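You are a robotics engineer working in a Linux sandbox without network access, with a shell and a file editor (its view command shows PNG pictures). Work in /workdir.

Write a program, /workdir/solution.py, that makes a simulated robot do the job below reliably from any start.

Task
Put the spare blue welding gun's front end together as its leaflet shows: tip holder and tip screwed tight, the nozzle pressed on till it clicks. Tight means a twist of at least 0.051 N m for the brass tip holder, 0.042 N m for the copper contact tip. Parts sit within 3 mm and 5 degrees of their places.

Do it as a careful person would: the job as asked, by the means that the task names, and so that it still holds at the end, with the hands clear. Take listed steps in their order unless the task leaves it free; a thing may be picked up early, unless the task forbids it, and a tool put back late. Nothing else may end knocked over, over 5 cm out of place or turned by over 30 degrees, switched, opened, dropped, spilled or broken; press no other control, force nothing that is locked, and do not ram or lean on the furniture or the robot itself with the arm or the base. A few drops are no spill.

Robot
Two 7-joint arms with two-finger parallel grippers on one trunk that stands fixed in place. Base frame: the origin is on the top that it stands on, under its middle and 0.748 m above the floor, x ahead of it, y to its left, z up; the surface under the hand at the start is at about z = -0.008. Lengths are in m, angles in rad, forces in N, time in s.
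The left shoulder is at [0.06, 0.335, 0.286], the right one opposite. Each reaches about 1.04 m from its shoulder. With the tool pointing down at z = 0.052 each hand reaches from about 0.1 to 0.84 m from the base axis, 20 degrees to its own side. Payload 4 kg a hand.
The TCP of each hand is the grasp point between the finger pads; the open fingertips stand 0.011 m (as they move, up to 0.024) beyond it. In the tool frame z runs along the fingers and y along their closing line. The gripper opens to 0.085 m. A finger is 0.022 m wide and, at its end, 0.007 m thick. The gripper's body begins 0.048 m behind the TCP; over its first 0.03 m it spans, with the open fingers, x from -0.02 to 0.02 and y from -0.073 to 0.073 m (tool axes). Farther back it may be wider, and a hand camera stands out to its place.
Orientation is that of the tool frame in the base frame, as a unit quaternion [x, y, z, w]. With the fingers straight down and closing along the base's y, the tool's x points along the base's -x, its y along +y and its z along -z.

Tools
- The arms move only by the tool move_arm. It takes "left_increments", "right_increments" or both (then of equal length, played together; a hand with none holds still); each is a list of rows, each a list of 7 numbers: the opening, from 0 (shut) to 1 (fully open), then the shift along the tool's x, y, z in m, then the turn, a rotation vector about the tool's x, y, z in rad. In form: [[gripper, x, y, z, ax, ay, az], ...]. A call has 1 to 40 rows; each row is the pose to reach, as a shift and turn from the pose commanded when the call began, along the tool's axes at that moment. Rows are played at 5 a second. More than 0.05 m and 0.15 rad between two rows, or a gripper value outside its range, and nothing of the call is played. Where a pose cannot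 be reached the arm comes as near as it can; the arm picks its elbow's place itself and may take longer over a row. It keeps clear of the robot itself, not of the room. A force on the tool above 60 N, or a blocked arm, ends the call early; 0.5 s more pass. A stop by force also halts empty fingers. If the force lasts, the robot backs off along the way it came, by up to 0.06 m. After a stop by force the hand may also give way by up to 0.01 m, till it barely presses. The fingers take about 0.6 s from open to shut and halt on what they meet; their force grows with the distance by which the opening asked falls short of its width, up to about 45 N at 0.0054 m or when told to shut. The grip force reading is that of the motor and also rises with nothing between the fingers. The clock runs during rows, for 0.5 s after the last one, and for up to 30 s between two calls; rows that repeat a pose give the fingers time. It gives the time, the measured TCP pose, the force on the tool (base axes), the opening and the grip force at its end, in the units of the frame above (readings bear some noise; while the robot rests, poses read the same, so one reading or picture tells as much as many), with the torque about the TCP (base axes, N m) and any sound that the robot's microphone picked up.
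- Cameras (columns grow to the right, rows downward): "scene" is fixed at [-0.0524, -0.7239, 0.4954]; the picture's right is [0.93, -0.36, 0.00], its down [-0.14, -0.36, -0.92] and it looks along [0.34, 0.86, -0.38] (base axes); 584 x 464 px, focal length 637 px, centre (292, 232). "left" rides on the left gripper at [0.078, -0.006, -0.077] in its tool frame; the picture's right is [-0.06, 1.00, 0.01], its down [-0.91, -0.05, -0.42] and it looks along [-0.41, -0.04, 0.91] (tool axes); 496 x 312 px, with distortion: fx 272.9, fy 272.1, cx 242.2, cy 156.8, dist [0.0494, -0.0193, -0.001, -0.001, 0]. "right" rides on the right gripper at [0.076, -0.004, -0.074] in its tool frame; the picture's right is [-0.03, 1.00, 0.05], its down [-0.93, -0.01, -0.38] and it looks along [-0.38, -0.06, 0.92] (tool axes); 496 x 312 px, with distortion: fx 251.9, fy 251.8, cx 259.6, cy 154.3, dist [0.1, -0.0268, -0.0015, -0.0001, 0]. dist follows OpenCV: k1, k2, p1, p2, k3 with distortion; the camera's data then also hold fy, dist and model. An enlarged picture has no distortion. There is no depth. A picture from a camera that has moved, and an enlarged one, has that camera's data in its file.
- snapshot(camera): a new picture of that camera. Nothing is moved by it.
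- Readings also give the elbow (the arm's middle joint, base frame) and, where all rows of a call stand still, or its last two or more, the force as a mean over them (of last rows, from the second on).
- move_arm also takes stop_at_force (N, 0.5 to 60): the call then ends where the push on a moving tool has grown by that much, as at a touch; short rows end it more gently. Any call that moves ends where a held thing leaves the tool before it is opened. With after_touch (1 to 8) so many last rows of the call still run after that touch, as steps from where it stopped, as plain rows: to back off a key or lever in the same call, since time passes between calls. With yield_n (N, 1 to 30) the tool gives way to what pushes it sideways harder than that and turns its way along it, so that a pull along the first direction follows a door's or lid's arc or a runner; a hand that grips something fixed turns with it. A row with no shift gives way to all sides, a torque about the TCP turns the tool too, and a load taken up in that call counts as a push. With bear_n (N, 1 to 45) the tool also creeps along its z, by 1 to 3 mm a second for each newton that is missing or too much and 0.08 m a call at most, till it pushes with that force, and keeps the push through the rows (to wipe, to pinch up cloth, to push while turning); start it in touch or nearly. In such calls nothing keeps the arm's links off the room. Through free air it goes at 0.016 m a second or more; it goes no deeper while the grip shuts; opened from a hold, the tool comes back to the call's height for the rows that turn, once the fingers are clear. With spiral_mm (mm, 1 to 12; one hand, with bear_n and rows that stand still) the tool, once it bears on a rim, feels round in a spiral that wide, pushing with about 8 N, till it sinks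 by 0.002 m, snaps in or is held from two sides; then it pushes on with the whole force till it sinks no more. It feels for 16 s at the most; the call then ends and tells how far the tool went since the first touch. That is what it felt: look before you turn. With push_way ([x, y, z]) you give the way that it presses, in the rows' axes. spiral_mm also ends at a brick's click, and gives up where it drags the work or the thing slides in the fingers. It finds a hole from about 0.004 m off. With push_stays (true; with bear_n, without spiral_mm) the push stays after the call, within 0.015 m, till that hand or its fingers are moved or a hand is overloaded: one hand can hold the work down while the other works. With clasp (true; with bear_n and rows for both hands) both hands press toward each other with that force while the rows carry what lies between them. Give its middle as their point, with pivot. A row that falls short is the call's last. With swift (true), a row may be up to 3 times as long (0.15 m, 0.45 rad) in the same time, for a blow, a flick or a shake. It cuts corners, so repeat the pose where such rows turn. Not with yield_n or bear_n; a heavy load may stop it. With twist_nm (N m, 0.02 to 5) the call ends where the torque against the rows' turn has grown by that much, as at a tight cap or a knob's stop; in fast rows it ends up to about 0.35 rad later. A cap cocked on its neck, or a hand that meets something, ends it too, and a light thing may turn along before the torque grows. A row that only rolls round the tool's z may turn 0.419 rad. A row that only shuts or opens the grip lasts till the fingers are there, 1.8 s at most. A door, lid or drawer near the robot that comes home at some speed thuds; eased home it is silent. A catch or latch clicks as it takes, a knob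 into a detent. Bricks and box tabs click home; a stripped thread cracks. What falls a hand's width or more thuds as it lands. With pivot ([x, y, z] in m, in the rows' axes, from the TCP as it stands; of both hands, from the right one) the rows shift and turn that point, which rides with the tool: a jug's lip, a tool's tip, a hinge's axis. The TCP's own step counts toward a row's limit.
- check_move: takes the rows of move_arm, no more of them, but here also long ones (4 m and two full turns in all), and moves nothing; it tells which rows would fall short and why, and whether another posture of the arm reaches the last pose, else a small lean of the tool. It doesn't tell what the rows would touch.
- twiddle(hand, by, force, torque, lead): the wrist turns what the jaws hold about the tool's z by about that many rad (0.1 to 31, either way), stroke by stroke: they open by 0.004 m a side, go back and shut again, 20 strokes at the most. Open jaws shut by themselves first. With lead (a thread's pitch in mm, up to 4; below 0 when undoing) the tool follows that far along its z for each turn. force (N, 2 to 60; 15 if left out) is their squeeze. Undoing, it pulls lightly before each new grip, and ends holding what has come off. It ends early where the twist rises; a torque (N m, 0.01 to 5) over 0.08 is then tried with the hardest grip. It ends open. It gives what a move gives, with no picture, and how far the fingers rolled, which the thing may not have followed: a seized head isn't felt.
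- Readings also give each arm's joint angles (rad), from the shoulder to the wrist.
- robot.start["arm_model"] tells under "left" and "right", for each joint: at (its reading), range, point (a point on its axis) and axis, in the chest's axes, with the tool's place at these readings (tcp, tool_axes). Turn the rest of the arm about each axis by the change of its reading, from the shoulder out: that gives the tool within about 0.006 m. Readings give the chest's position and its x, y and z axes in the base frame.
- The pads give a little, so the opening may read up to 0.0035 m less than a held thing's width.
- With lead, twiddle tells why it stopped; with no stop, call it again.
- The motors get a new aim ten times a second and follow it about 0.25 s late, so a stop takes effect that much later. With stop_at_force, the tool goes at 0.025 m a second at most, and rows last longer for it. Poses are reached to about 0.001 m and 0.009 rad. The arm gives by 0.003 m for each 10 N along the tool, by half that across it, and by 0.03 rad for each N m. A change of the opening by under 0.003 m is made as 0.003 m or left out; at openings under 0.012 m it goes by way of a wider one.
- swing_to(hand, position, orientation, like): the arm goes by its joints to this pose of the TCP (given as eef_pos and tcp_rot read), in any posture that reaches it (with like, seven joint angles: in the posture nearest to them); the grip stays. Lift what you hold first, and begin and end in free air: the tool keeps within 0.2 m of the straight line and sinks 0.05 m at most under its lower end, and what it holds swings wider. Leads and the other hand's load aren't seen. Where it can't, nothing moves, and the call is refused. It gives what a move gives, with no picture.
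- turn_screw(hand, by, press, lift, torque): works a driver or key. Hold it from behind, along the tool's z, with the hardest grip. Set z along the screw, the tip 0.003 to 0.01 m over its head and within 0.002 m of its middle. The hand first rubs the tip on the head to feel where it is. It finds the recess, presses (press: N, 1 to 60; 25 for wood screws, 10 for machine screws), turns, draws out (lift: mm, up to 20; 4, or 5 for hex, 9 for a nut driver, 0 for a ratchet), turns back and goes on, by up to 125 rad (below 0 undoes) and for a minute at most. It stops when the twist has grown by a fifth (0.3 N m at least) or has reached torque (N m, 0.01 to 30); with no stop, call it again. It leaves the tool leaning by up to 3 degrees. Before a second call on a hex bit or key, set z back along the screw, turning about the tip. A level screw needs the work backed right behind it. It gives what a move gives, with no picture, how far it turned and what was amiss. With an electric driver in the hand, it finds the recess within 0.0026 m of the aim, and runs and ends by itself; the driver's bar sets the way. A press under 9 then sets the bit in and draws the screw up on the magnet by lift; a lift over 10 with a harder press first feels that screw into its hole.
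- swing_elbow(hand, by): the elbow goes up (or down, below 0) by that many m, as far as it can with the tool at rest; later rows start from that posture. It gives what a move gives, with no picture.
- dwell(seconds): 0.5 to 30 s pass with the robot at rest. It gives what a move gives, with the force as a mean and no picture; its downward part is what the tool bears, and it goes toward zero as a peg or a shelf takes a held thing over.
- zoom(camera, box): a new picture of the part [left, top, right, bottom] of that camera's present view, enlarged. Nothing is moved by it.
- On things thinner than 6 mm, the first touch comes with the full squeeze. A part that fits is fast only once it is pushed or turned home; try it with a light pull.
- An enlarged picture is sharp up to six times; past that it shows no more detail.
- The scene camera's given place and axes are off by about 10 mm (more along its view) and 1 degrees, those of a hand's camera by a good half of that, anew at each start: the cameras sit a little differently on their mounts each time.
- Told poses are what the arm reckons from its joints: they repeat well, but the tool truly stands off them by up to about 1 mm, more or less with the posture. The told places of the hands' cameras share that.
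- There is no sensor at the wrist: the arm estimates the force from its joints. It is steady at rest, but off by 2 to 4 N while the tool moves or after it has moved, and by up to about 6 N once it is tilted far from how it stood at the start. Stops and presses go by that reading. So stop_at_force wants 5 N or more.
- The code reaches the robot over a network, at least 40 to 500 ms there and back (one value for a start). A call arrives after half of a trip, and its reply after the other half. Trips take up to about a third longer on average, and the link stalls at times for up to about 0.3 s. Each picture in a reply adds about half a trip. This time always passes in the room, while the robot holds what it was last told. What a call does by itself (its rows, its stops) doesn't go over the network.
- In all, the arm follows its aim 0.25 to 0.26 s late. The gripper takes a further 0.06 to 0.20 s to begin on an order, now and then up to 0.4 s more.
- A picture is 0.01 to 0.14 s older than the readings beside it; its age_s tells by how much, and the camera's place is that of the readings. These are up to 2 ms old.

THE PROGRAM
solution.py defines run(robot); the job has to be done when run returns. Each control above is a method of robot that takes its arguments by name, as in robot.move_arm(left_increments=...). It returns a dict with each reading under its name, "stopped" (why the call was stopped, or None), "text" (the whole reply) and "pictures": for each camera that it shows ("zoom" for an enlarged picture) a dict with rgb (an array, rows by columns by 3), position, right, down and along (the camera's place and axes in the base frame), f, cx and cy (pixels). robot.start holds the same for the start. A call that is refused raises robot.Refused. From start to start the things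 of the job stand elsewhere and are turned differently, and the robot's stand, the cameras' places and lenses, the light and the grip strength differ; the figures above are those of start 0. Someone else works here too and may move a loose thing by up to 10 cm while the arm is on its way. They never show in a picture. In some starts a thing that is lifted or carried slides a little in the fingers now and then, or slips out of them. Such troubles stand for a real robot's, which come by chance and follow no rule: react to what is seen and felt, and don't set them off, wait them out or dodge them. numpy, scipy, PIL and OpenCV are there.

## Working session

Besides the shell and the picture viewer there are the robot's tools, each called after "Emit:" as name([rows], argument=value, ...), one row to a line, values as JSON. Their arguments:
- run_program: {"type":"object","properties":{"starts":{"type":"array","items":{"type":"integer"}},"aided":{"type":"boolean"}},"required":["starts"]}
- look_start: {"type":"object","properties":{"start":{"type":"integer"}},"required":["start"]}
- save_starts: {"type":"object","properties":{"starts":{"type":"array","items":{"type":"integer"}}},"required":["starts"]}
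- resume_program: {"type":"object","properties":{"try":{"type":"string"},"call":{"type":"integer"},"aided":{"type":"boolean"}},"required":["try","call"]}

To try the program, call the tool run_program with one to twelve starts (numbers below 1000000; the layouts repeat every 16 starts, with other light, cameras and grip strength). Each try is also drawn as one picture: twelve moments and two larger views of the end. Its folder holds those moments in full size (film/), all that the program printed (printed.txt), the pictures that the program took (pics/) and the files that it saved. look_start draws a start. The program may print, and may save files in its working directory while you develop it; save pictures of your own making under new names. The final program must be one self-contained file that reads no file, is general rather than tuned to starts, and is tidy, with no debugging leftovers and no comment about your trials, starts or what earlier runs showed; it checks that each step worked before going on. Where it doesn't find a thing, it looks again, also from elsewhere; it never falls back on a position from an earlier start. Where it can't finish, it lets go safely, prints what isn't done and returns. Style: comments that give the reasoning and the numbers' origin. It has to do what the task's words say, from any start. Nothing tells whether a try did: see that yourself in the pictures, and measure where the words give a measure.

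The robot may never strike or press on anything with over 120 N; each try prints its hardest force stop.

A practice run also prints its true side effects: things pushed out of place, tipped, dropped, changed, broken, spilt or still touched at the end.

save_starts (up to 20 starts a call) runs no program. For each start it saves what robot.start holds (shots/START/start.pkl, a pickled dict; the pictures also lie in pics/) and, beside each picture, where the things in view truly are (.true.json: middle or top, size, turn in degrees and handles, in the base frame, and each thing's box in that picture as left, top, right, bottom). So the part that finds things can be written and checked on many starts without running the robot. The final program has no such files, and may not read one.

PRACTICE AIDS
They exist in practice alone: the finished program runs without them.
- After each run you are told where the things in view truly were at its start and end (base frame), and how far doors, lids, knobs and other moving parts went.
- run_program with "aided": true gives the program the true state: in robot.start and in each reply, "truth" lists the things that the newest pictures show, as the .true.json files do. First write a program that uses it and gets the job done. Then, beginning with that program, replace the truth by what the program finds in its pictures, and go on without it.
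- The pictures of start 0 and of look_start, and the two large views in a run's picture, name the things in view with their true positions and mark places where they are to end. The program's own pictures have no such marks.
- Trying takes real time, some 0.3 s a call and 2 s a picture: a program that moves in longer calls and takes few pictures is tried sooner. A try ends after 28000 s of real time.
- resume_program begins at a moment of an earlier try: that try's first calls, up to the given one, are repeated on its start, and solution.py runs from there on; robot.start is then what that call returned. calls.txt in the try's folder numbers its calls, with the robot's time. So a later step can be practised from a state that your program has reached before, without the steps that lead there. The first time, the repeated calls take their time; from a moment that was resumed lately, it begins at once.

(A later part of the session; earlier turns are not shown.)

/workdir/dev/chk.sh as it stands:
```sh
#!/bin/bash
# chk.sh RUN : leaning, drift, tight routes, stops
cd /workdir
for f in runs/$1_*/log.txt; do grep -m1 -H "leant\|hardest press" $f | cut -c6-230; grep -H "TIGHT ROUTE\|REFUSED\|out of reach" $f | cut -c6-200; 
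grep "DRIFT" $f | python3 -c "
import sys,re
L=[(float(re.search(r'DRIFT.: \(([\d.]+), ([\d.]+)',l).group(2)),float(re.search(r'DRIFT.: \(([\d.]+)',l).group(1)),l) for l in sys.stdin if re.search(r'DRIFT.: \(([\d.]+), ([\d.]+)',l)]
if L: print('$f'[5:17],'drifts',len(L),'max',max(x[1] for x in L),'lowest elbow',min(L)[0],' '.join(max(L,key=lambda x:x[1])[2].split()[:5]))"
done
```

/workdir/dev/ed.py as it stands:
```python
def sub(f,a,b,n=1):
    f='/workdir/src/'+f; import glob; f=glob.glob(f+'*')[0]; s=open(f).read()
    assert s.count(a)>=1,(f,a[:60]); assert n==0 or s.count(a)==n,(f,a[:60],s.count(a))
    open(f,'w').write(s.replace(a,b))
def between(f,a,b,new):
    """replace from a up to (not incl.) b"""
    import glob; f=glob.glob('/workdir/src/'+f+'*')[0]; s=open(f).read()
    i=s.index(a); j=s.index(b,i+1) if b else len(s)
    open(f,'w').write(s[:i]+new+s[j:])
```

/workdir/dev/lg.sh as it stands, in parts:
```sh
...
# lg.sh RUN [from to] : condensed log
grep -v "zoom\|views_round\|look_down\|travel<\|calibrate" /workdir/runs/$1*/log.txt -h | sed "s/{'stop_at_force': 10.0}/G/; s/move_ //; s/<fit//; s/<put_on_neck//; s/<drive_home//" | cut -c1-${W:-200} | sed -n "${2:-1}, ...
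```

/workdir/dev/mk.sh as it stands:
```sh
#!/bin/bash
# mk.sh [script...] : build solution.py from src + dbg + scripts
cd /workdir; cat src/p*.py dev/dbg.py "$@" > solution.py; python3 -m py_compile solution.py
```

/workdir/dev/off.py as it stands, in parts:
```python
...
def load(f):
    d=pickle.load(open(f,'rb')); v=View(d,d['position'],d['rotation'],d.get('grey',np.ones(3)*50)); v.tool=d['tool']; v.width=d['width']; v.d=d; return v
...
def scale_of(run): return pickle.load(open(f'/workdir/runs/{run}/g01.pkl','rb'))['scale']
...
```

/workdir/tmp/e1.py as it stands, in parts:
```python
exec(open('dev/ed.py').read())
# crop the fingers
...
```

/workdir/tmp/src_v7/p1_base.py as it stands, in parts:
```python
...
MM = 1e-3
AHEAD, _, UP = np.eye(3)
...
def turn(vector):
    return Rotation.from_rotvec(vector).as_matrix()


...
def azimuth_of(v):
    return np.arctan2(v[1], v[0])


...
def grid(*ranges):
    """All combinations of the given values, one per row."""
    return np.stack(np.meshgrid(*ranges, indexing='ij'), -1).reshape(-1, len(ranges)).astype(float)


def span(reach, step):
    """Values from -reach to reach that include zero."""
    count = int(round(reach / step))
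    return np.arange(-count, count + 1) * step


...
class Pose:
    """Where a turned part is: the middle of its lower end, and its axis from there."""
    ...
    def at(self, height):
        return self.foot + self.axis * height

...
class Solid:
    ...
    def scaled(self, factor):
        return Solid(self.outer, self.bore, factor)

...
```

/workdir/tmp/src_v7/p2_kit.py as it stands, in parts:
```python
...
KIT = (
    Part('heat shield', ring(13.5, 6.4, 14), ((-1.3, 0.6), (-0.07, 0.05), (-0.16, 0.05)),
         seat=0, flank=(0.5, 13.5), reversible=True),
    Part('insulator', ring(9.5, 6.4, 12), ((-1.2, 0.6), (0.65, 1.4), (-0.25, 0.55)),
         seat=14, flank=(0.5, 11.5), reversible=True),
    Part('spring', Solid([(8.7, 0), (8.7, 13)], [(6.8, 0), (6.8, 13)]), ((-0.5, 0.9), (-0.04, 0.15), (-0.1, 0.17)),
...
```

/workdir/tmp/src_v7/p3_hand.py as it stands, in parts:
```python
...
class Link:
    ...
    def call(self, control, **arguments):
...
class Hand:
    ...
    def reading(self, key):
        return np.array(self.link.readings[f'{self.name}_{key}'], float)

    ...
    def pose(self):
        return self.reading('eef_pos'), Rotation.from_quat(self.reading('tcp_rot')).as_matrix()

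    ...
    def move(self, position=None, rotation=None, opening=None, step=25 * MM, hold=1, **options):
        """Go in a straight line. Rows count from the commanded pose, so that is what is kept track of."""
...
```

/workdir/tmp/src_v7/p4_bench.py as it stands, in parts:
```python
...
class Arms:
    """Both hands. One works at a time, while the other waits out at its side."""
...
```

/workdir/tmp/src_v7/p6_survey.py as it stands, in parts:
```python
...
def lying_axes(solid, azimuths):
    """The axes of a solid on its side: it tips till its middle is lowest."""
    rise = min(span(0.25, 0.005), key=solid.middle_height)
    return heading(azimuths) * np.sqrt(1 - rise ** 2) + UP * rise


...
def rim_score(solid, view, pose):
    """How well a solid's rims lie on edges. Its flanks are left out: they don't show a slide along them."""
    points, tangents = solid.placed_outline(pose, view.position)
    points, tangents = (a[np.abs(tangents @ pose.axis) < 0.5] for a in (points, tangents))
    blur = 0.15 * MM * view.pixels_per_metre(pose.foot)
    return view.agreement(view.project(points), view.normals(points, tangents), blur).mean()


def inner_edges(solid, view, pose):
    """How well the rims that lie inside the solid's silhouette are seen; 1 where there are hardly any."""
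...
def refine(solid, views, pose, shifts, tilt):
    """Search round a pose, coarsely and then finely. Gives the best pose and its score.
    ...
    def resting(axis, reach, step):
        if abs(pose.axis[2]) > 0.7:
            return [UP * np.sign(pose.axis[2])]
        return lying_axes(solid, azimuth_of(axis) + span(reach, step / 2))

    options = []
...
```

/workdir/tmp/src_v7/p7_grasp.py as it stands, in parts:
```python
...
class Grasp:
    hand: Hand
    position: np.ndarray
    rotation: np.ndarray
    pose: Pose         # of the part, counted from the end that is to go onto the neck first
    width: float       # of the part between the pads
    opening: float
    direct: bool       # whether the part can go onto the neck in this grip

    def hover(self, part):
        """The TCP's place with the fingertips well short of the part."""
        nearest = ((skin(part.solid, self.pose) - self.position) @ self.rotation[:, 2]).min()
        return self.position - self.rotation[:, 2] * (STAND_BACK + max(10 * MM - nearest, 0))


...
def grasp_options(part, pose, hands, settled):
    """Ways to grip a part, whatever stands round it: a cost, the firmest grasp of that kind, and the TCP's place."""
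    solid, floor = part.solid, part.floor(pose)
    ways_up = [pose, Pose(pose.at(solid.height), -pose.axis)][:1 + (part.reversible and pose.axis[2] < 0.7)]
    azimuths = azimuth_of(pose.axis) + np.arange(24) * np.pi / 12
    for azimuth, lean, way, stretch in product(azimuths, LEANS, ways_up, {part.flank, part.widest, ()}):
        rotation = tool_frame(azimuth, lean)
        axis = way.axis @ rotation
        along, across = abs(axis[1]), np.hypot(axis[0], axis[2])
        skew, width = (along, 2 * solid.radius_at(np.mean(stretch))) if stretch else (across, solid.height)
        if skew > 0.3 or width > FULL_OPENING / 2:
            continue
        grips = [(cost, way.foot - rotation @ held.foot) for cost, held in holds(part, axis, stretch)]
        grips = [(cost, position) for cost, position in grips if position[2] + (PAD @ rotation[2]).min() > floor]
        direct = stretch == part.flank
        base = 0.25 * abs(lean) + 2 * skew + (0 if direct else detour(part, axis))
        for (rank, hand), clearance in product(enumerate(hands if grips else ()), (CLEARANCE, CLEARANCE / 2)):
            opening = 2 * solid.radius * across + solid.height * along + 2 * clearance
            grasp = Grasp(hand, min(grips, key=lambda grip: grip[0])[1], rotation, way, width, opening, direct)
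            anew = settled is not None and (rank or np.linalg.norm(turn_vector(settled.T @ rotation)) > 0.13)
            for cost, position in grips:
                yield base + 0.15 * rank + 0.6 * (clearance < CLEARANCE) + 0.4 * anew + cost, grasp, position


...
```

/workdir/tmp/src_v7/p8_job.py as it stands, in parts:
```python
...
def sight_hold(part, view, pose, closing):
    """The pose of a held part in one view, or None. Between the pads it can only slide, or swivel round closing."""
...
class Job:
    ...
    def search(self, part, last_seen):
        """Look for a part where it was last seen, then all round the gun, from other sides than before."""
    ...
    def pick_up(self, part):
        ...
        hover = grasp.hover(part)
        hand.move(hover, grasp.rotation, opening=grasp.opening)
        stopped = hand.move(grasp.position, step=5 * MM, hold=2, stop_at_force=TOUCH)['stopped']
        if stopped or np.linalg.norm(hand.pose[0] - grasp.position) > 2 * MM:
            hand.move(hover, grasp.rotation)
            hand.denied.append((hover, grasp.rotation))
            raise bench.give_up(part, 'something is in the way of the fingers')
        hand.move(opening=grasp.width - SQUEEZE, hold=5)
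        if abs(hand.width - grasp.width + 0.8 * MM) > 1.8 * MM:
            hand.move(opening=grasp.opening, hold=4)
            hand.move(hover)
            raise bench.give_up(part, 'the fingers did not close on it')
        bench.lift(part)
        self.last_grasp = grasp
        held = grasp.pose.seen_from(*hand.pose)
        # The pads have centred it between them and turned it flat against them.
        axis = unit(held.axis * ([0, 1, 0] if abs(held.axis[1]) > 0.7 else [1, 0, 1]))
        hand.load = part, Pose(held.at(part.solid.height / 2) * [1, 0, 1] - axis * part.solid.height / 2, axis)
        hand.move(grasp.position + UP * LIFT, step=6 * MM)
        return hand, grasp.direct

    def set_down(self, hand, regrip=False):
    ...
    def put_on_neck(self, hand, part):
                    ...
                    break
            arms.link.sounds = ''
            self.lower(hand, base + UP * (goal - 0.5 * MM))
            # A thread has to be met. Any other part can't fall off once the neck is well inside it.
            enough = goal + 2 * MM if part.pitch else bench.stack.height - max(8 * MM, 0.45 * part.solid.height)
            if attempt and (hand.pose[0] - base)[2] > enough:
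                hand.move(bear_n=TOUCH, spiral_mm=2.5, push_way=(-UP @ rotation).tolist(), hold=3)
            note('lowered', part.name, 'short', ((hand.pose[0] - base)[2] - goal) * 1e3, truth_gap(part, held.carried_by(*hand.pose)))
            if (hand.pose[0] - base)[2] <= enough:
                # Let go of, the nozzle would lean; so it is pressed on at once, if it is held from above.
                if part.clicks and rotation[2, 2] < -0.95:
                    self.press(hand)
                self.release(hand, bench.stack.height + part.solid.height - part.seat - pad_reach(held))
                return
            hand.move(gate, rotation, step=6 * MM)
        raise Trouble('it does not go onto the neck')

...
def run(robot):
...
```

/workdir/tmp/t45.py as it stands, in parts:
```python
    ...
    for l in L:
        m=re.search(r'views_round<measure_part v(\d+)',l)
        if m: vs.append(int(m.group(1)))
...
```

```bash
cd /workdir; mkdir -p tmp/src_v7; cp src/* tmp/src_v7; dev/chk.sh 035 | cut -c1-150; for r in 99 115 104 107; do echo == $r; grep -v "zoom\|look_down\|travel<\|views_round" runs/035_start$r/log.txt | grep -B12 "did not close\|slipped" | grep -v "# plan\|pegs" | sed "s/{'stop_at_force': 10.0}/G/; s/move_ //; s/<fit//" | cut -c1-170; done
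```

```text
035_start100 drifts 2 max 0.12 lowest elbow 0.655 400 900.7 twidd r screw<drive_home
035_start101/log.txt:  # TIGHT ROUTE -0.0053 0.45 -0.0053 1 1
035_start101/log.txt:  # TIGHT ROUTE -1.1315 0.1694 1.0 -1.1315 1
035_start101/log.txt:  # TIGHT ROUTE -0.4021 0.4463 -0.4021 1 1
035_start101 drifts 6 max 0.25 lowest elbow 0.5882 183 318.1 move_ r travel<put_on_neck
035_start104 drifts 8 max 0.13 lowest elbow 0.5211 229 421.1 move_ r views_round<measure_part
035_start107 drifts 11 max 0.31 lowest elbow 0.551 434 901.9 twidd l screw<drive_home
035_start115/log.txt:  # TIGHT ROUTE -0.2435 0.39 -0.3101 1 1
035_start115 drifts 4 max 0.15 lowest elbow 0.5682 318 574.0 twidd l screw<drive_home
035_start99/log.txt:  # TIGHT ROUTE -0.06 0.2476 1.0 -0.06 1
035_start99/log.txt:  # TIGHT ROUTE -0.1 0.2316 1.0 -0.1 1
035_start99/ drifts 8 max 0.15 lowest elbow 0.5701 279 557.8 twidd l screw<drive_home
== 99
  # grasp diffuser right cost 6.3747 room 0.312 w 0.0211 0.0337 az 1.9026 lean 0.3142 mid [-12.   0.  19.] False
  # measure diffuser 0.6188 [-0.6 -0.2 -0.6] [0.9976 0.0699 0.    ] gap [0.1 0.5 1.6] tilt 90
  # fitted gap [0.1 0.4 1.1] tilt 90
  # grasp diffuser right cost 6.2486 room 0.2966 w 0.0211 0.0337 az 1.8988 lean 0.3142 mid [-12.  -0.  18.] False
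306 725.2 r pick_up  [337.3, -217.3, 74.4] F [0.0, 0.2, 0.5] w 33.6  
307 728.6 r pick_up G [331.3, -202.1, 24.1] F [-0.5, 1.6, 2.5] w 33.6  
308 730.8 r pick_up  [331.4, -202.0, 24.3] F [-0.5, 1.8, 2.6] w 23.7  
309 732.9 r pick_up  [331.4, -202.0, 24.2] F [-0.4, 1.7, 2.5] w 33.6  
310 734.5 r pick_up  [336.5, -217.6, 74.4] F [-1.1, 1.9, 1.9] w 33.6  
  # TROUBLE diffuser the fingers did not close on it
--
  # grasp diffuser right cost 7.9489 room 0.1584 w 0.0211 0.0337 az 1.9276 lean 0.3142 mid [-14.  -0.  14.] False
  # measure diffuser 0.6043 [ 0.  -0.6  0.6] [0.9955 0.0949 0.    ] gap [-0.4 -0.3 -0.1] tilt 90
  # fitted gap [-0.5 -0.2  0.3] tilt 90
  # grasp diffuser right cost 7.8006 room 0.1464 w 0.0211 0.0337 az 1.9271 lean 0.3142 mid [-12.   0.  14.] False
335 841.0 r pick_up  [335.9, -217.2, 73.1] F [0.1, 1.5, 1.2] w 33.9  
336 844.6 r pick_up G [329.9, -201.3, 19.4] F [-0.2, 2.0, 0.7] w 33.9  
337 846.9 r pick_up  [330.1, -201.3, 19.5] F [-0.2, 2.0, 0.9] w 22.7  
338 848.9 r pick_up  [330.0, -201.3, 19.4] F [0.0, 2.0, 0.7] w 33.6  
339 850.5 r pick_up  [336.5, -218.4, 73.7] F [-0.5, 1.9, 0.6] w 33.6  
  # TROUBLE diffuser the fingers did not close on it
== 115
  # grasp diffuser left cost 5.0312 room 0.7166 w 0.0212 0.0338 az 0.8968 lean -0.6632 mid [ 0.  0. 29.] False
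  # measure diffuser 0.6195 [1.8 2.2 3.6] [-0.9162  0.4006  0.    ] gap [1.5 1.7 2. ] tilt 90
  # fitted gap [1.2 1.3 1.7] tilt 90
  # grasp diffuser left cost 4.4696 room 0.9032 w 0.0212 0.0338 az 0.8975 lean -0.6632 mid [-0. -0. 27.] False
341 710.8 l pick_up  [364.7, -156.4, 64.5] F [-1.3, -0.1, -0.3] w 34.0  
342 714.1 l pick_up G [345.3, -181.0, 25.6] F [-0.1, -0.7, 1.2] w 34.0  
343 716.4 l pick_up  [345.4, -181.1, 25.7] F [-0.1, -0.7, 1.2] w 23.1  
344 718.2 l pick_up  [345.4, -181.1, 25.7] F [-0.2, -0.7, 1.1] w 33.6  
345 719.7 l pick_up  [365.2, -156.4, 64.1] F [-1.3, 0.0, 0.5] w 33.6  
  # TROUBLE diffuser the fingers did not close on it
--
  # grasp diffuser left cost 4.7987 room 0.7013 w 0.0212 0.0338 az 0.8651 lean -0.6632 mid [-0. -0. 28.] False
  # measure diffuser 0.6356 [1.8 1.8 0.6] [-0.9135  0.4067  0.    ] gap [0.8 0.3 1.6] tilt 90
  # fitted gap [0.6 0.3 1.4] tilt 90
  # grasp diffuser left cost 4.6613 room 0.8506 w 0.0212 0.0338 az 0.8781 lean -0.6632 mid [ 2. -0. 28.] False
379 817.6 l pick_up  [366.2, -159.0, 66.0] F [-0.8, 0.7, 0.4] w 33.6  
380 820.9 l pick_up G [345.8, -183.0, 27.1] F [-0.6, 0.0, 0.3] w 33.6  
381 823.1 l pick_up  [346.0, -183.1, 27.2] F [-0.4, -0.1, 0.3] w 22.9  
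382 825.2 l pick_up  [346.0, -183.1, 27.2] F [-0.8, -0.1, 0.0] w 34.4  
383 826.7 l pick_up  [365.4, -159.0, 66.0] F [-1.2, -0.1, 1.0] w 34.4  
  # TROUBLE diffuser the fingers did not close on it
--
  # grasp diffuser left cost 4.6897 room 1.0 w 0.0212 0.0343 az -2.2709 lean 0.6632 mid [-0. -0. 28.] False
  # measure diffuser 0.5904 [ 2.6  1.6 -0.6] [-0.8946  0.4469  0.    ] gap [1.3 0.5 0.8] tilt 90
  # fitted gap [1.4 0.5 0.5] tilt 90
  # grasp diffuser left cost 4.6322 room 0.9583 w 0.0212 0.0338 az -2.2715 lean 0.6632 mid [ 0. -0. 28.] False
418 925.5 l pick_up  [367.8, -158.8, 63.7] F [0.4, -0.6, 0.6] w 34.4  
419 928.8 l pick_up G [347.5, -182.7, 24.6] F [1.4, -0.5, 0.6] w 34.4  
420 931.0 l pick_up  [347.6, -182.7, 24.6] F [1.3, -0.5, 0.7] w 23.1  
421 932.9 l pick_up  [347.6, -182.6, 24.6] F [1.4, -0.6, 0.6] w 33.6  
422 934.4 l pick_up  [367.5, -158.4, 64.2] F [0.0, -1.4, 0.3] w 33.6  
  # TROUBLE diffuser the fingers did not close on it
--
  # measure diffuser 0.6796 [ 1.6  2.2 -0.3] [-0.9031  0.4294  0.    ] gap [ 0.7  0.4 -0.4] tilt 90
  # fitted gap [ 0.8  0.5 -0.1] tilt 90
  # grasp diffuser left cost 4.2165 room 0.6505 w 0.0212 0.0292 az -2.0307 lean 0.8378 mid [-0. -0. 23.] False
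456 1025.0 l pick_up  [361.4, -148.0, 50.7] F [-0.1, -1.2, 0.3] w 29.6  
457 1028.1 l pick_up G [344.8, -181.1, 18.0] F [-1.1, -0.7, 1.1] w 29.6  
458 1030.2 l pick_up  [344.6, -181.2, 17.7] F [-0.6, -1.6, 0.2] w 21.2  
459 1031.9 l pick_up  [344.8, -181.2, 39.6] F [-0.7, -0.9, -1.2] w 21.2  
  # grasp diffuser left cost 0.801 room 1.0 w 0.0206 0.0286 az 0.6599 lean 0.1396 mid [-0. -0. 19.] True
  # TROUBLE diffuser it slipped out of the fingers
--
  # confirm diffuser 0 0.6244 1.0 1.0 [ 0.4597 -0.1841  0.0051] [0.7941 0.6078 0.    ] gap [-1.3 -2.1  3.1] tilt 90
  # grasp diffuser left cost 1.6457 room 0.8526 w 0.0206 0.0333 az 0.3915 lean 0.4887 mid [ 4. -0. 22.] True
  # measure diffuser 0.5983 [ 0.  2. -3.] [0.7941 0.6078 0.    ] gap [-1.3 -0.1  0.1] tilt 90
  # fitted gap [-1.1 -0.2  0.5] tilt 90
  # grasp diffuser left cost 2.2176 room 0.7406 w 0.0206 0.0333 az 0.4007 lean 0.4887 mid [ 8. -0. 24.] True
533 1160.2 l pick_up  [421.4, -198.7, 64.4] F [-0.6, 0.4, 0.9] w 33.2  
534 1163.3 l pick_up G [443.6, -189.6, 20.3] F [-0.4, 0.6, 1.5] w 33.2  
535 1165.8 l pick_up  [443.6, -189.8, 20.5] F [-0.4, 0.6, 3.7] w 21.6  
536 1167.7 l pick_up  [443.3, -189.6, 20.1] F [-0.1, 0.0, 1.7] w 33.2  
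537 1168.9 l pick_up  [421.2, -198.4, 64.7] F [-0.1, 1.4, 1.1] w 33.2  
  # TROUBLE diffuser the fingers did not close on it
== 104
  # on neck heat shield 0.375 0.3185 excess -1.0 [0. 0. 1.] gap [-0.   0.3 -0.1] tilt 0
  # grasp insulator right cost 1.1998 room 0.9099 w 0.0184 0.0264 az 0.7854 lean 0.3142 mid [-8. -0. 22.] True
  # measure insulator 0.6583 [-0.4  0.4  1.2] [0. 0. 1.] gap [ 0.2 -0.6  0.6] tilt 0
  # fitted gap [ 0.5 -0.7  0.2] tilt 0
  # grasp insulator right cost 1.1378 room 0.8177 w 0.0184 0.0264 az 0.8938 lean 0.3142 mid [-8. -0. 21.] True
196 352.0 r pick_up  [265.1, 239.0, 73.4] F [1.2, 0.8, -1.1] w 26.4  
197 355.4 r pick_up G [275.0, 251.1, 25.7] F [2.5, 1.9, 1.5] w 26.4  
198 357.6 r pick_up  [275.0, 251.1, 25.7] F [2.4, 1.9, 1.3] w 14.4  
199 359.5 r pick_up  [275.0, 251.1, 25.7] F [2.5, 1.9, 1.4] w 26.4  
200 361.1 r pick_up  [265.5, 238.8, 73.5] F [1.6, 0.3, 0.1] w 26.4  
  # TROUBLE insulator the fingers did not close on it
== 107
  # grasp tip holder left cost 4.1993 room 0.9609 w 0.0291 0.0394 az -2.2241 lean 0.0 mid [-4.  0. 21.] False
  # measure tip holder 0.5522 [-3.6 -3.   1.5] [-0.7873  0.6027 -0.13  ] gap [-0.5 -0.8  0.4] tilt 97
  # fitted gap [-0.7 -1.   0.8] tilt 97
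  # grasp tip holder left cost 3.795 room 0.9939 w 0.0291 0.0392 az -2.2165 lean 0.0 mid [ 0.  0. 18.] False
264 445.3 l pick_up  [332.1, -114.9, 84.9] F [2.0, -0.5, 0.5] w 40.2  
265 448.5 l pick_up G [331.9, -114.7, 31.7] F [0.5, 0.4, 2.1] w 40.2  
266 450.6 l pick_up  [331.9, -114.7, 31.7] F [0.4, 0.3, 2.0] w 25.0  
267 452.4 l pick_up  [331.9, -114.6, 31.7] F [0.4, 0.3, 2.1] w 38.6  
268 453.9 l pick_up  [332.0, -115.0, 85.7] F [1.1, -0.3, 1.0] w 38.6  
  # TROUBLE tip holder the fingers did not close on it
```

```bash
cd /workdir && grep -v "zoom\|look_down\|views_round" runs/035_start99/log.txt | awk '/^339 /{p=1} p' | grep -v "# plan\|pegs\|withdraw\|confirm \(contact\|nozzle\)" | head -60| sed "s/{'stop_at_force': 10.0}/G/; s/move_ //; s/<fit//" | cut -c1-190; for r in 104 107; do grep -v "zoom\|look_down\|travel<\|views_round" runs/035_start$r/log.txt | grep -A12 "did not close" | grep "confirm \(insul\|tip h\)" | cut -c1-150; done
```

```text
339 850.5 r pick_up  [336.5, -218.4, 73.7] F [-0.5, 1.9, 0.6] w 33.6  
  # TROUBLE diffuser the fingers did not close on it
  # confirm diffuser 0 0.4903 1.0 1.0 [ 0.3312 -0.2101  0.0076] [-0.1492  0.9888  0.    ] gap [-0.8 -1.1  5.6] tilt 90
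  # grasp diffuser right cost 4.4928 room 0.1763 w 0.0205 0.0285 az 1.7205 lean 0.3142 mid [-8. -0. 19.] True
355 899.3 r travel<pick_up  [329.6, -205.1, 360.2] F [-0.7, 0.0, 0.0] w 28.8  
356 904.6 swing r travel<pick_up  [345.8, -184.6, 223.2] F [-0.4, 1.3, 1.6] w 28.8  
357 909.8 swing r travel<pick_up  [332.8, -224.5, 109.6] F [-1.0, 2.1, 0.4] w 28.8  
358 911.3 r travel<pick_up  [332.9, -224.8, 79.3] F [-1.1, 1.4, 1.4] w 28.8  
  # measure diffuser 0.3988 [0.  2.  3.6] [-0.1475  0.9777 -0.1494] gap [-0.8  0.9  9.2] tilt 90
  # fitted gap [-0.9  0.1  5.9] tilt 90
  # grasp diffuser right cost 4.351 room 0.1502 w 0.0205 0.0285 az 1.7144 lean 0.3142 mid [-6.  0. 16.] True
365 933.1 r pick_up  [333.3, -225.2, 79.5] F [-1.6, 1.7, 1.2] w 28.8  
366 936.7 r pick_up G [330.8, -208.3, 25.1] F [-0.7, 0.9, 1.2] w 28.8  
367 939.1 r pick_up  [330.8, -208.3, 25.2] F [-0.5, 1.0, 1.1] w 21.1  
368 941.0 r pick_up  [331.2, -208.3, 47.3] F [-0.5, 1.6, 0.9] w 21.1  
369 943.2 r travel<put_on_neck  [331.2, -208.5, 167.3] F [-1.1, 0.5, 0.9] w 21.1  
370 952.2 swing r travel<put_on_neck  [307.3, -231.2, 191.5] F [-2.2, 1.7, 1.4] w 21.1  
371 953.4 r travel<put_on_neck  [307.3, -231.2, 191.6] F [-2.0, 1.8, 1.3] w 21.1  
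  # neck 0.3098 0.5611 [ 0.  -0.  -0.6] [-0.2075  0.0054 -0.6474]
  # hold diffuser [ 3.0485 -0.     -2.0396] -0.2301 toolgap [ 2.  -0.  -5.3] tilt 90
  # slid toolgap [ 5.  -0.  -7.3] tilt 90
379 963.0 r put_on_neck  [306.7, -230.9, 214.2] F [-0.8, 1.3, 1.3] w 21.1  
380 965.1 r put_on_neck  [278.1, -181.7, 213.5] F [-1.2, 1.0, 1.9] w 21.1  
  # hold diffuser [-0.7684 -0.      3.3565] -0.15 toolgap [ 5.3 -0.2 -7.2] tilt 91
  # slid toolgap [ 4.6 -0.2 -3.9] tilt 91
382 967.1 r put_on_neck  [277.6, -181.5, 217.9] F [-1.0, 0.9, 2.5] w 21.1  
383 968.5 r put_on_neck  [278.9, -182.9, 217.8] F [-1.9, 1.7, 2.2] w 21.1  
  # hold diffuser [ 4.9566 -0.     -4.7256] -0.007 toolgap [ 4.6  0.5 -4. ] tilt 90
  # slid toolgap [ 9.5  0.5 -8.7] tilt 90
385 970.7 r put_on_neck  [275.5, -177.6, 217.8] F [-1.5, 0.7, 1.4] w 21.1  
  # hold diffuser [-1.6592 -0.      1.7346] -0.0006 toolgap [ 9.8 -0.2 -8.7] tilt 91
387 973.7 r lower<put_on_neck G [274.0, -175.5, 201.5] F [-3.2, 3.4, 2.0] w 21.1 stopped in row 7 (right hand): the force on the tool changed by as much as  
  # lowered diffuser short 13.4196 gap [  6.2 -11.   -0. ] tilt 90
388 975.3 r put_on_neck  [277.5, -179.3, 217.7] F [-2.4, 1.9, 0.1] w 21.1  
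  # TIGHT ROUTE -0.06 0.2476 1.0 -0.06 1
389 976.7 r travel<put_on_neck  [276.7, -179.1, 247.8] F [0.1, 2.1, -0.1] w 21.1  
390 979.6 swing r travel<put_on_neck  [319.6, -143.1, 247.3] F [-0.5, -1.0, 0.2] w 21.1  
391 981.0 r travel<put_on_neck  [320.2, -143.2, 221.3] F [0.3, -0.9, 0.6] w 21.1  
  # neck 0.4138 0.6381 [-0.2  0.4 -0.4] [-0.2256  0.4069 -0.6095]
  # hold diffuser [ 0.372  -0.      2.9053] 0.021 toolgap [ 9.2 -0.2 -8.4] tilt 91
  # slid toolgap [ 9.6 -0.2 -5.5] tilt 91
399 990.8 r put_on_neck  [280.1, -165.3, 219.6] F [0.8, 0.7, -0.2] w 21.1  
  # hold diffuser [-1.8006 -0.      1.4299] -0.0248 toolgap [ 8.8  0.1 -4.8] tilt 90
401 993.7 r lower<put_on_neck G [279.7, -165.9, 205.2] F [-0.9, -0.3, -0.4] w 21.1 stopped in row 7 (right hand): the force on the tool changed by as much as  
402 1000.9 r put_on_neck {'bear_n': 10.0, 'spiral_mm': 2.5} [272.7, -170.1, 153.2] F [0.9, -0.9, 3.2] w 21.1 stopped in row 4 (right hand): it sank and bears again, or is held from two {'the
  # lowered diffuser short -34.7555 gap [ 8.7  4.8 -2.4] tilt 91
403 1003.4 r release<put_on_neck  [272.7, -170.1, 153.2] F [0.8, -1.0, 0.9] w 31.7  {'heard': 'thud'}
404 1005.4 r release<put_on_neck  [272.8, -170.1, 201.0] F [0.2, -0.9, -1.5] w 31.7  
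  # TIGHT ROUTE -0.1 0.2316 1.0 -0.1 1
405 1006.7 r travel<find_on_neck  [272.9, -170.0, 231.4] F [0.1, 1.1, 0.1] w 31.7  
406 1009.5 swing r travel<find_on_neck  [272.1, -170.4, 247.8] F [-1.9, 1.3, -0.7] w 31.7  
407 1010.8 r travel<find_on_neck  [272.3, -170.3, 247.7] F [-1.7, 1.4, -0.7] w 31.7  
408 1012.4 r find_on_neck<drive_home  [272.1, -170.2, 248.3] F [-1.5, 1.7, 0.0] w 50.9  
  # on neck diffuser 0.13 -0.2388 excess -0.534 [-0.0998 -0.0499  0.9938] gap [327.8 115.9 169.7] tilt 90
  # confirm diffuser 0 0.1058 0.8969 1.0 [ 0.055  -0.2944  0.0057] [-0.2329  0.9712 -0.05  ] gap [112.   -7.4   3.7] tilt 90
  # confirm diffuser 0 0.0977 0.8471 1.0 [ 0.0694 -0.2942  0.0101] [ 0.2188  0.9554 -0.1985] gap [126.4  -7.2   8.1] tilt 90
  # confirm diffuser 0 0.2022 1.0 0.4144 [ 0.4893 -0.1636  0.0105] [ 0.9799 -0.0186 -0.1985] gap [546.3 123.4   8.5] tilt 90
  # confirm diffuser 0 0.1143 1.0 0.4577 [0.4519 0.2036 0.0033] [-0.188   0.9822  0.    ] gap [508.9 490.6   1.3] tilt 90
  # confirm diffuser 0 0.189 0.9966 0.4828 [ 0.4741 -0.3854  0.0102] [-0.2466  0.9691  0.    ] gap [531.1 -98.4   8.2] tilt 90
  # confirm diffuser 0 0.1937 1.0 1.0 [ 0.5233 -0.7098  0.0253] [ 0.2652  0.9322 -0.2465] gap [ 580.3 -422.8   23.3] tilt 90
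  # confirm insulator 0 0.7005 1.0 0.6649 [0.2905 0.2994 0.0056] [0. 0. 1.] gap [ 1.5 -0.6  2.6] tilt 0
  # confirm tip holder 0 0.4968 0.9889 0.4331 [ 0.3662 -0.112   0.0135] [-0.9058  0.4033 -0.13  ] gap [0.2 0.  0.5] tilt 97
```

```bash
cd /workdir && cat > tmp/t62.py <<'EOF'
exec(open('dev/off.py').read())
import os
from multiprocessing import Pool
def one(run):
    out=[]; k=scale_of(run); n=None
    for l in open(f'runs/{run}/log.txt'):
        m=re.search(r'measure_hold<\w+ v(\d+)',l)
        if m: n=int(m.group(1))
        m=re.search(r'# hold ([a-z ]+?) (\[|unseen)',l)
        if m:
            p=[p for p in KIT if p.name==m.group(1)][0].scaled(k); v=load(f'runs/{run}/v{n:03d}.pkl'); s=p.solid
            q=sight_hold(p,v,Pose(v.d['target']-UP*s.height/2,UP),v.tool[1][:,1])
            out.append((p.name,run[1:3]+'_'+run[9:],n,-1 if q is None else rim_score(s,v,q),-1 if q is None else inner_edges(s,v,q)))
    return out
R=sum(Pool(2).map(one,[r for r in sorted(os.listdir('runs')) if r[:3] in('029','032','035')],1),[])
for p in KIT:
    L=sorted([r for r in R if r[0]==p.name],key=lambda r:r[3]); print(p.name,len(L),'median %.2f'%L[len(L)//2][3],' | '.join('%s:%d %.2f %.2f'%r[1:] for r in L[:10]))
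EOF
time python3 tmp/t62.py
```

```text
heat shield 48 median 0.62 35_99:54 0.46 0.36 | 29_88:86 0.46 0.30 | 35_99:53 0.48 0.35 | 29_83:50 0.49 0.47 | 32_97:50 0.50 0.46 | 29_88:87 0.51 0.41 | 35_115:54 0.51 0.49 | 32_97:49 0.52 0.48 | 29_83:49 0.53 0.50 | 35_115:53 0.54 0.51
insulator 48 median 0.63 29_88:98 0.53 0.51 | 29_88:97 0.53 0.50 | 29_83:60 0.56 0.52 | 32_104:67 0.57 0.58 | 35_101:68 0.57 0.70 | 35_115:64 0.57 0.54 | 32_101:64 0.58 0.69 | 32_104:66 0.58 0.56 | 35_101:67 0.58 0.68 | 32_101:63 0.58 0.68
spring 56 median 0.42 29_84:77 0.35 0.46 | 29_88:109 0.35 0.27 | 29_88:108 0.36 0.30 | 32_107:412 0.36 0.58 | 32_97:71 0.37 0.36 | 35_104:95 0.37 0.32 | 29_87:85 0.37 0.44 | 32_97:72 0.37 0.17 | 32_99:71 0.38 0.28 | 32_107:80 0.39 0.37
tip holder 51 median 0.47 32_99:190 0.38 0.49 | 29_80:88 0.39 0.50 | 29_87:96 0.39 0.55 | 29_80:89 0.40 0.53 | 32_97:83 0.41 0.53 | 29_87:95 0.42 0.54 | 35_100:96 0.42 0.53 | 35_115:98 0.43 0.52 | 32_99:189 0.43 0.50 | 35_99:87 0.43 0.48
diffuser 65 median 0.58 35_99:128 0.25 1.00 | 35_99:121 0.35 1.00 | 35_99:123 0.36 1.00 | 35_99:122 0.36 1.00 | 32_99:223 0.39 1.00 | 35_99:127 0.41 1.00 | 35_99:120 0.43 1.00 | 32_99:242 0.44 1.00 | 32_99:224 0.52 1.00 | 32_99:293 0.52 0.46
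contact tip 54 median 0.35 32_96:109 0.29 1.00 | 32_80:118 0.29 1.00 | 32_99:304 0.30 1.00 | 29_80:124 0.30 1.00 | 35_104:132 0.31 1.00 | 32_97:108 0.31 1.00 | 29_80:119 0.31 1.00 | 29_80:123 0.31 1.00 | 29_80:114 0.32 1.00 | 35_101:118 0.32 1.00
nozzle 51 median 0.49 32_97:121 0.14 -0.01 | 32_97:122 0.14 -0.01 | 29_95:138 0.16 -0.01 | 29_95:139 0.16 0.02 | 29_88:159 0.17 -0.01 | 29_95:144 0.17 0.04 | 29_95:145 0.18 0.04 | 29_88:158 0.19 -0.01 | 29_95:143 0.19 0.01 | 29_95:137 0.20 -0.02
real	1m4.245s
user	2m4.256s
sys	0m0.858s
```

```bash
cd /workdir && cat > tmp/e2.py <<'EOF'
exec(open('dev/ed.py').read())
sub('p6','''        return lying_axes(solid, azimuth_of(axis) + span(reach, step / 2))
''','''        # A ring about as long as it is wide has much the same silhouette when it lies crosswise.
        turns = [0, np.pi / 2] if solid.height < 2.3 * solid.radius else [0]
        return lying_axes(solid, azimuth_of(axis) + grid(turns, span(reach, step / 2)).sum(1))
''')
sub('p7','''    width: float       # of the part between the pads
    opening: float
''','''    width: float       # of the part between the pads, once they have turned it flat against them
    breadth: float     # of the part between the pads as it lies
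    opening: float
''')
sub('p7','''            opening = 2 * solid.radius * across + solid.height * along + 2 * clearance
            grasp = Grasp(hand, min(grips, key=lambda grip: grip[0])[1], rotation, way, width, opening, direct)
''','''            breadth = 2 * solid.radius * across + solid.height * along
            firmest = min(grips, key=lambda grip: grip[0])[1]
            grasp = Grasp(hand, firmest, rotation, way, width, breadth, breadth + 2 * clearance, direct)
''')
sub('p7','''0.25 * abs(lean) + 2 * skew +''','''0.25 * abs(lean) + 3 * skew +''')
sub('p8','''        if abs(hand.width - grasp.width + 0.8 * MM) > 1.8 * MM:
''','''        # The pads give by a millimetre or two.
        if not grasp.width - 2.6 * MM < hand.width < grasp.breadth + 1 * MM:
''')
sub('p8','''        return hand, grasp.direct
''','''        # A part that has wedged askew can still be carried to a better place.
        return hand, grasp.direct and hand.width < grasp.width + 0.7 * MM
''')
sub('p8','''            if (hand.pose[0] - base)[2] <= enough:
''','''            # Lower than its seat, it has gone down beside the neck or slid in the fingers.
            if goal - 3 * MM < (hand.pose[0] - base)[2] <= enough:
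''')
EOF
python3 tmp/e2.py; dev/mk.sh; python3 - <<'EOF'
import re,glob,collections
D=collections.defaultdict(list)
for f in glob.glob('/workdir/runs/02[89]_*/log.txt')+glob.glob('/workdir/runs/03[25]_*/log.txt'):
    L=open(f).read().split('\n'); g=None
    for i,l in enumerate(L):
        m=re.search(r'# grasp ([a-z ]+) (left|right) cost \S+ room \S+ w (\S+) (\S+).* (True|False)',l)
        if m: g=m
        if 'pick_up<fit' in l and 'stop_at_force' in l and i+2<len(L):
            w=[float(re.search(r' w ([\d.]+)',L[i+k]).group(1)) if ' w ' in L[i+k] else 99 for k in (1,2)]
            if abs(w[0]-w[1])<3: D[g.group(1),g.group(5)].append(round(w[1]-float(g.group(3))*1e3,1))
for k,v in sorted(D.items()): v=sorted(v); print(k,len(v),v[:4],v[len(v)//2],v[-6:])
EOF
cat > tmp/t63.py <<'EOF'
exec(open('dev/off.py').read())
run='035_start99'; p=KIT[4].scaled(scale_of(run)); s=p.solid
ns=[int(m) for m in re.findall(r'views_round<measure_part v(\d+)',open(f'runs/{run}/log.txt').read())][-3:]; print(ns)
V=[load(f'runs/{run}/v{n:03d}.pkl') for n in ns]; ax=np.array([-0.1492,0.9888,0]); 
q,sc=refine(s,V,Pose(np.array([0.3312,-0.2101,0.0076])-ax*s.height/2,ax),grid(span(5, 1), span(5, 1), span(6, 1.5)) * MM, 0.15); print(q.at(s.height/2),q.axis,sc)
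EOF
python3 tmp/t63.py
```

```text
('contact tip', 'False') 1 [0.1] 0.1 [0.1]
('contact tip', 'True') 34 [-0.3, -0.3, -0.3, -0.3] -0.1 [0.1, 0.1, 0.1, 0.2, 0.2, 0.2]
('diffuser', 'False') 3 [-0.1, 0.0, 0.0] 0.0 [-0.1, 0.0, 0.0]
('diffuser', 'True') 35 [-0.9, -0.8, -0.8, -0.7] -0.2 [0.1, 0.3, 0.4, 0.6, 0.6, 0.6]
('heat shield', 'True') 34 [-1.6, -1.4, -1.2, -1.1] -0.5 [-0.2, -0.1, -0.1, 0.0, 0.1, 0.1]
('insulator', 'True') 34 [-1.0, -1.0, -0.8, -0.8] -0.3 [-0.0, 0.0, 0.1, 0.1, 0.1, 0.2]
('nozzle', 'True') 35 [-1.2, -1.0, -0.9, -0.9] -0.3 [-0.1, -0.1, 0.0, 0.0, -0.0, 0.0]
('spring', 'False') 3 [0.2, 0.6, 0.7] 0.6 [0.2, 0.6, 0.7]
('spring', 'True') 38 [-0.6, -0.4, -0.3, -0.2] 0.3 [0.5, 0.5, 0.6, 0.6, 0.6, 0.7]
('tip holder', 'False') 11 [-0.4, -0.1, -0.1, 0.0] 0.2 [0.2, 0.2, 0.2, 0.2, 0.9, 0.9]
('tip holder', 'True') 37 [-0.2, -0.1, -0.1, 0.0] 0.2 [0.3, 0.3, 0.3, 0.4, 0.4, 0.6]
[114, 115, 116]
[ 0.3312 -0.2091  0.0031] [-0.9888 -0.1492  0.    ] 0.6367769241333008
```

```bash
cd /workdir && sed -i 's/hand.width < grasp.width + 0.7 \* MM/hand.width < grasp.width + 1 * MM/' src/p8_job.py; cat tmp/s1.py; grep -B3 -A3 "twidd" runs/035_start100/log.txt | cut -c1-330; grep twiddle runs/035_start100/calls.txt | cut -c1-300
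```

```text
class R0:
    def __init__(s,r): s.r=r; s.start=dict(r.start); s.Refused=r.Refused
    def __getattr__(s,k): return getattr(s.r,k)
def run(robot):
    robot=R0(robot); robot.start.setdefault('pictures',{})
    A=Arms(robot); h=A.hands[0]
    def show(t):
        j=h.reading('joint angles'); k=h.posture(*h.pose,-1); e=h.forward(k)[2][3]
        print(t,A.link.readings['time'],(h.pose[0]*1e3).round(1),j,'elbow',h.reading('elbow'),'drift',round(np.linalg.norm(e-h.reading('elbow')),3),[k for k in A.link.readings if 'leant' in k])
    p,R=h.pose; show('start')
    for i in range(4):
        h.move(p-UP*.03*(i+1)); show('down')
    h.move(hold=10); show('hold')
    h.move(hold=10); show('hold')
    q=h.aim[0]
    r=A.link.call('swing_elbow',hand='left',by=0.2); show('elbow up'); print(r['text'][:200])
    h.swing(q,R); show('swing')
    for s in ((0,0,30),(0,50,0),(0,0,0)):
        h.swing(q+np.array(s)*MM,R); show('swing')
    for s in ((0,0,30),(0,50,0),(0,0,0)):
        h.move(q+np.array(s)*MM,R,hold=2); show('move')
    h.swing(q,R); show('swing')
    h.move(q+UP*.03,step=.002); show('slow')
    h.swing(q,R); show('swing')
    h.move(q+UP*.03,step=.05,hold=0); show('fast')
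  # on neck tip holder 0.5238 0.218 excess 4.6 [0. 0. 1.] gap [0.2 0.3 1. ] tilt 0
295 534.6 move_ r drive_home<fit  [232.0, 58.4, 215.7] F [0.2, 1.3, 1.5] w 26.1  
296 537.2 move_ r lower<drive_home {'stop_at_force': 10.0} [231.9, 58.3, 189.5] F [0.5, 0.5, 1.4] w 26.1  
297 601.3 twidd r screw<drive_home {'by': 31, 'lead': 1.25, 'torque': 0.11} [231.8, 58.0, 187.1] F [0.1, 1.1, 0.1] w 19.7  {'fingers rolled': 16.057, 'strokes': 6, 'DRIFT': (0.11, 0.655, [1.745, 0.489, 0.859, 1.796, -0.424, 1.044, -3.06])}
298 663.7 twidd r screw<drive_home {'by': 31, 'lead': 1.25, 'torque': 0.11} [231.8, 58.0, 186.3] F [0.2, 0.7, 0.4] w 20.3 the twist at the wrist rose to the torque asked for {'fingers rolled': 9.774, 'strokes': 6}
299 666.2 move_ r release<drive_home  [231.7, 58.0, 186.3] F [0.0, 0.8, 0.3] w 30.4  
300 668.0 move_ r release<drive_home  [231.6, 57.9, 224.3] F [0.0, 0.2, 0.4] w 30.4  
301 671.8 swing r travel<find_on_neck  [232.5, 58.1, 227.4] F [0.2, 0.6, 1.0] w 30.4  
--
  # on neck contact tip 0.5127 0.082 excess 3.4 [0. 0. 1.] gap [0.2 0.3 0.9] tilt 0
398 834.2 move_ r drive_home<fit  [231.9, 58.0, 238.6] F [0.6, 0.5, 2.0] w 24.1  
399 836.8 move_ r lower<drive_home {'stop_at_force': 10.0} [231.9, 58.2, 210.6] F [-0.2, 0.9, 0.8] w 24.1  
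400 900.7 twidd r screw<drive_home {'by': 31, 'lead': 1.0, 'torque': 0.085} [231.8, 58.0, 207.4] F [1.1, 1.4, 0.4] w 15.1  {'fingers rolled': 16.057, 'strokes': 6, 'DRIFT': (0.12, 0.657, [1.792, 0.476, 0.93, 1.763, -0.424, 1.108, -3.056])}
401 960.9 twidd r screw<drive_home {'by': 31, 'lead': 1.0, 'torque': 0.085} [232.0, 58.0, 206.4] F [-0.2, 0.9, 0.1] w 15.7 the twist at the wrist rose to the torque asked for {'fingers rolled': 6.964, 'strokes': 6}
402 963.1 move_ r release<drive_home  [232.0, 58.0, 206.5] F [-0.1, 0.8, 0.0] w 25.5  
403 965.0 move_ r release<drive_home  [232.1, 57.6, 246.8] F [1.1, 0.1, -0.3] w 25.5  
404 966.9 swing r travel<find_on_neck  [232.7, 58.2, 249.5] F [0.6, 0.6, 0.6] w 25.5  
297 601.3 s twiddle
298 663.7 s twiddle
400 900.7 s twiddle
401 960.9 s twiddle
```

```bash
cd /workdir && cat > tmp/s3.py <<'EOF'
class R0:
    def __init__(s,r): s.r=r; s.start=dict(r.start); s.Refused=r.Refused
    def __getattr__(s,k): return getattr(s.r,k)
def run(robot):
    robot=R0(robot); robot.start.setdefault('pictures',{})
    print(robot.start['text'][:400].replace('\n',' | '))
    A=Arms(robot); h=A.hands[1]; p,R=h.pose
    def mz(): 
        A.link.call('dwell',seconds=1.0); return round(float(h.reading('moment')[2]),3)
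    out=[('open',mz(),mz())]
    h.move(opening=0,hold=6); out.append(('shut',round(h.width*1e3,1),mz()))
    for a in [.005,.01,.02,.03,.04,.05,.06,.08,.1,.12,.15,.18,.21,.25,.3,.35,.4,.5,.7]:
        h.move(p,R@turn([0,0,-a]),hold=2); out.append((a,mz()))
    h.move(opening=.025,hold=6); out.append(('open',mz()))
    print(out)
EOF
dev/mk.sh tmp/s3.py
```

```text
(no output)
```

Emit:
resume_program(try="runs/035_start100", call=298, aided=true)

```text
start 100: the program ran to its end; ended at 737 s after 46 calls; force stops 0; side effects: the hand isn't clear of mt holder; picture: runs/036_start100/film.png
truly, at the start (base frame, m): black heat shield middle [0.121, -0.01, 0.005], turned -160.0 degrees; red insulator middle [0.141, 0.055, 0.004], turned -94.0 degrees; nozzle spring middle [0.346, 0.014, 0.018], turned -98.0 degrees; white gas diffuser middle [0.1, -0.089, 0.008], turned 90.0 degrees; brass tip holder middle [0.293, -0.031, 0.019], turned 89.0 degrees; copper contact tip middle [0.327, -0.086, 0.02], turned -65.0 degrees; gas nozzle middle [0.36, -0.043, 0.051], turned 122.0 degrees; welding gun leaflet middle [0.543, -0.005, 0.138], turned -93.0 degrees; black leg insert middle [0.338, -0.168, 0.007], turned -103.0 degrees; black leg insert middle [0.375, -0.277, 0.007], turned -71.0 degrees; gun parts board middle [0.306, -0.041, 0.013], turned -65.0 degrees; hand guard middle [0.262, 0.31, 0.003], turned -93.0 degrees; dumbbell grip middle [0.314, 0.458, 0.052], turned -99.0 degrees; black leg insert middle [0.386, -0.346, 0.007], turned -66.0 degrees; hand guard middle [0.308, 0.376, 0.003], turned -128.0 degrees; long steel rib middle [0.247, -0.318, 0.026], turned -89.0 degrees
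truly, at the end (base frame, m): black heat shield middle [0.232, 0.058, 0.118], turned -84.0 degrees; red insulator middle [0.232, 0.058, 0.131], turned 169.0 degrees; nozzle spring middle [0.232, 0.058, 0.143], turned -10.0 degrees; white gas diffuser middle [0.1, -0.089, 0.008], turned 90.0 degrees; brass tip holder middle [0.232, 0.058, 0.165], turned -173.0 degrees; copper contact tip middle [0.327, -0.086, 0.02], turned -65.0 degrees; gas nozzle middle [0.36, -0.043, 0.051], turned 122.0 degrees; gun parts board middle [0.306, -0.041, 0.013], turned -65.0 degrees; thick brass washer middle [0.193, 0.274, 0.002], turned -93.0 degrees; black leg insert middle [0.338, -0.168, 0.007], turned -103.0 degrees; hand guard middle [0.262, 0.31, 0.003], turned -93.0 degrees; welding gun leaflet middle [0.543, -0.005, 0.138], turned -93.0 degrees; timing sprocket middle [0.158, 0.352, 0.01], turned -102.0 degrees; hand guard middle [0.308, 0.376, 0.003], turned -128.0 degrees; black leg insert middle [0.375, -0.277, 0.007], turned -71.0 degrees; long steel rib middle [0.247, -0.318, 0.026], turned -89.0 degrees
time: 663.7 | left_eef_pos: [0.231, 0.6738, 0.42] | left_tcp_rot: [0.852, 0.523, -0.001, 0.003] | left_force: [2.3, 1.3, 0.3] | left_mean force: [2.32, 1.2, 0.33] | left_moment: [-0.01, 0.16, 0.08] | left_width: 0.0853 | left_gripper_force: 0.1 | left_joint angles: [-1.058, 0.169, 0.073, 1.309, -0.016, 1.667, 0.028] | left_elbow: [0.09, 0.395, 0.701] | right_eef_pos: [0.2318, 0.0579, 0.1864] | right_tcp_rot: [0.998, 0.
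[('open', -0.01, -0.03), ('shut', 12.8, -0.05), (0.005, -0.05), (0.01, -0.06), (0.02, -0.05), (0.03, -0.04), (0.04, 0.04), (0.05, 0.07), (0.06, 0.04), (0.08, 0.05), (0.1, -0.04), (0.12, 0.04), (0.15, 0.09), (0.18, 0.07), (0.21, 0.0), (0.25, 0.08), (0.3, 0.19), (0.35, 0.07), (0.4, 0.01), (0.5, -0.02), (0.7, -0.04), ('open', -0.02)]
```

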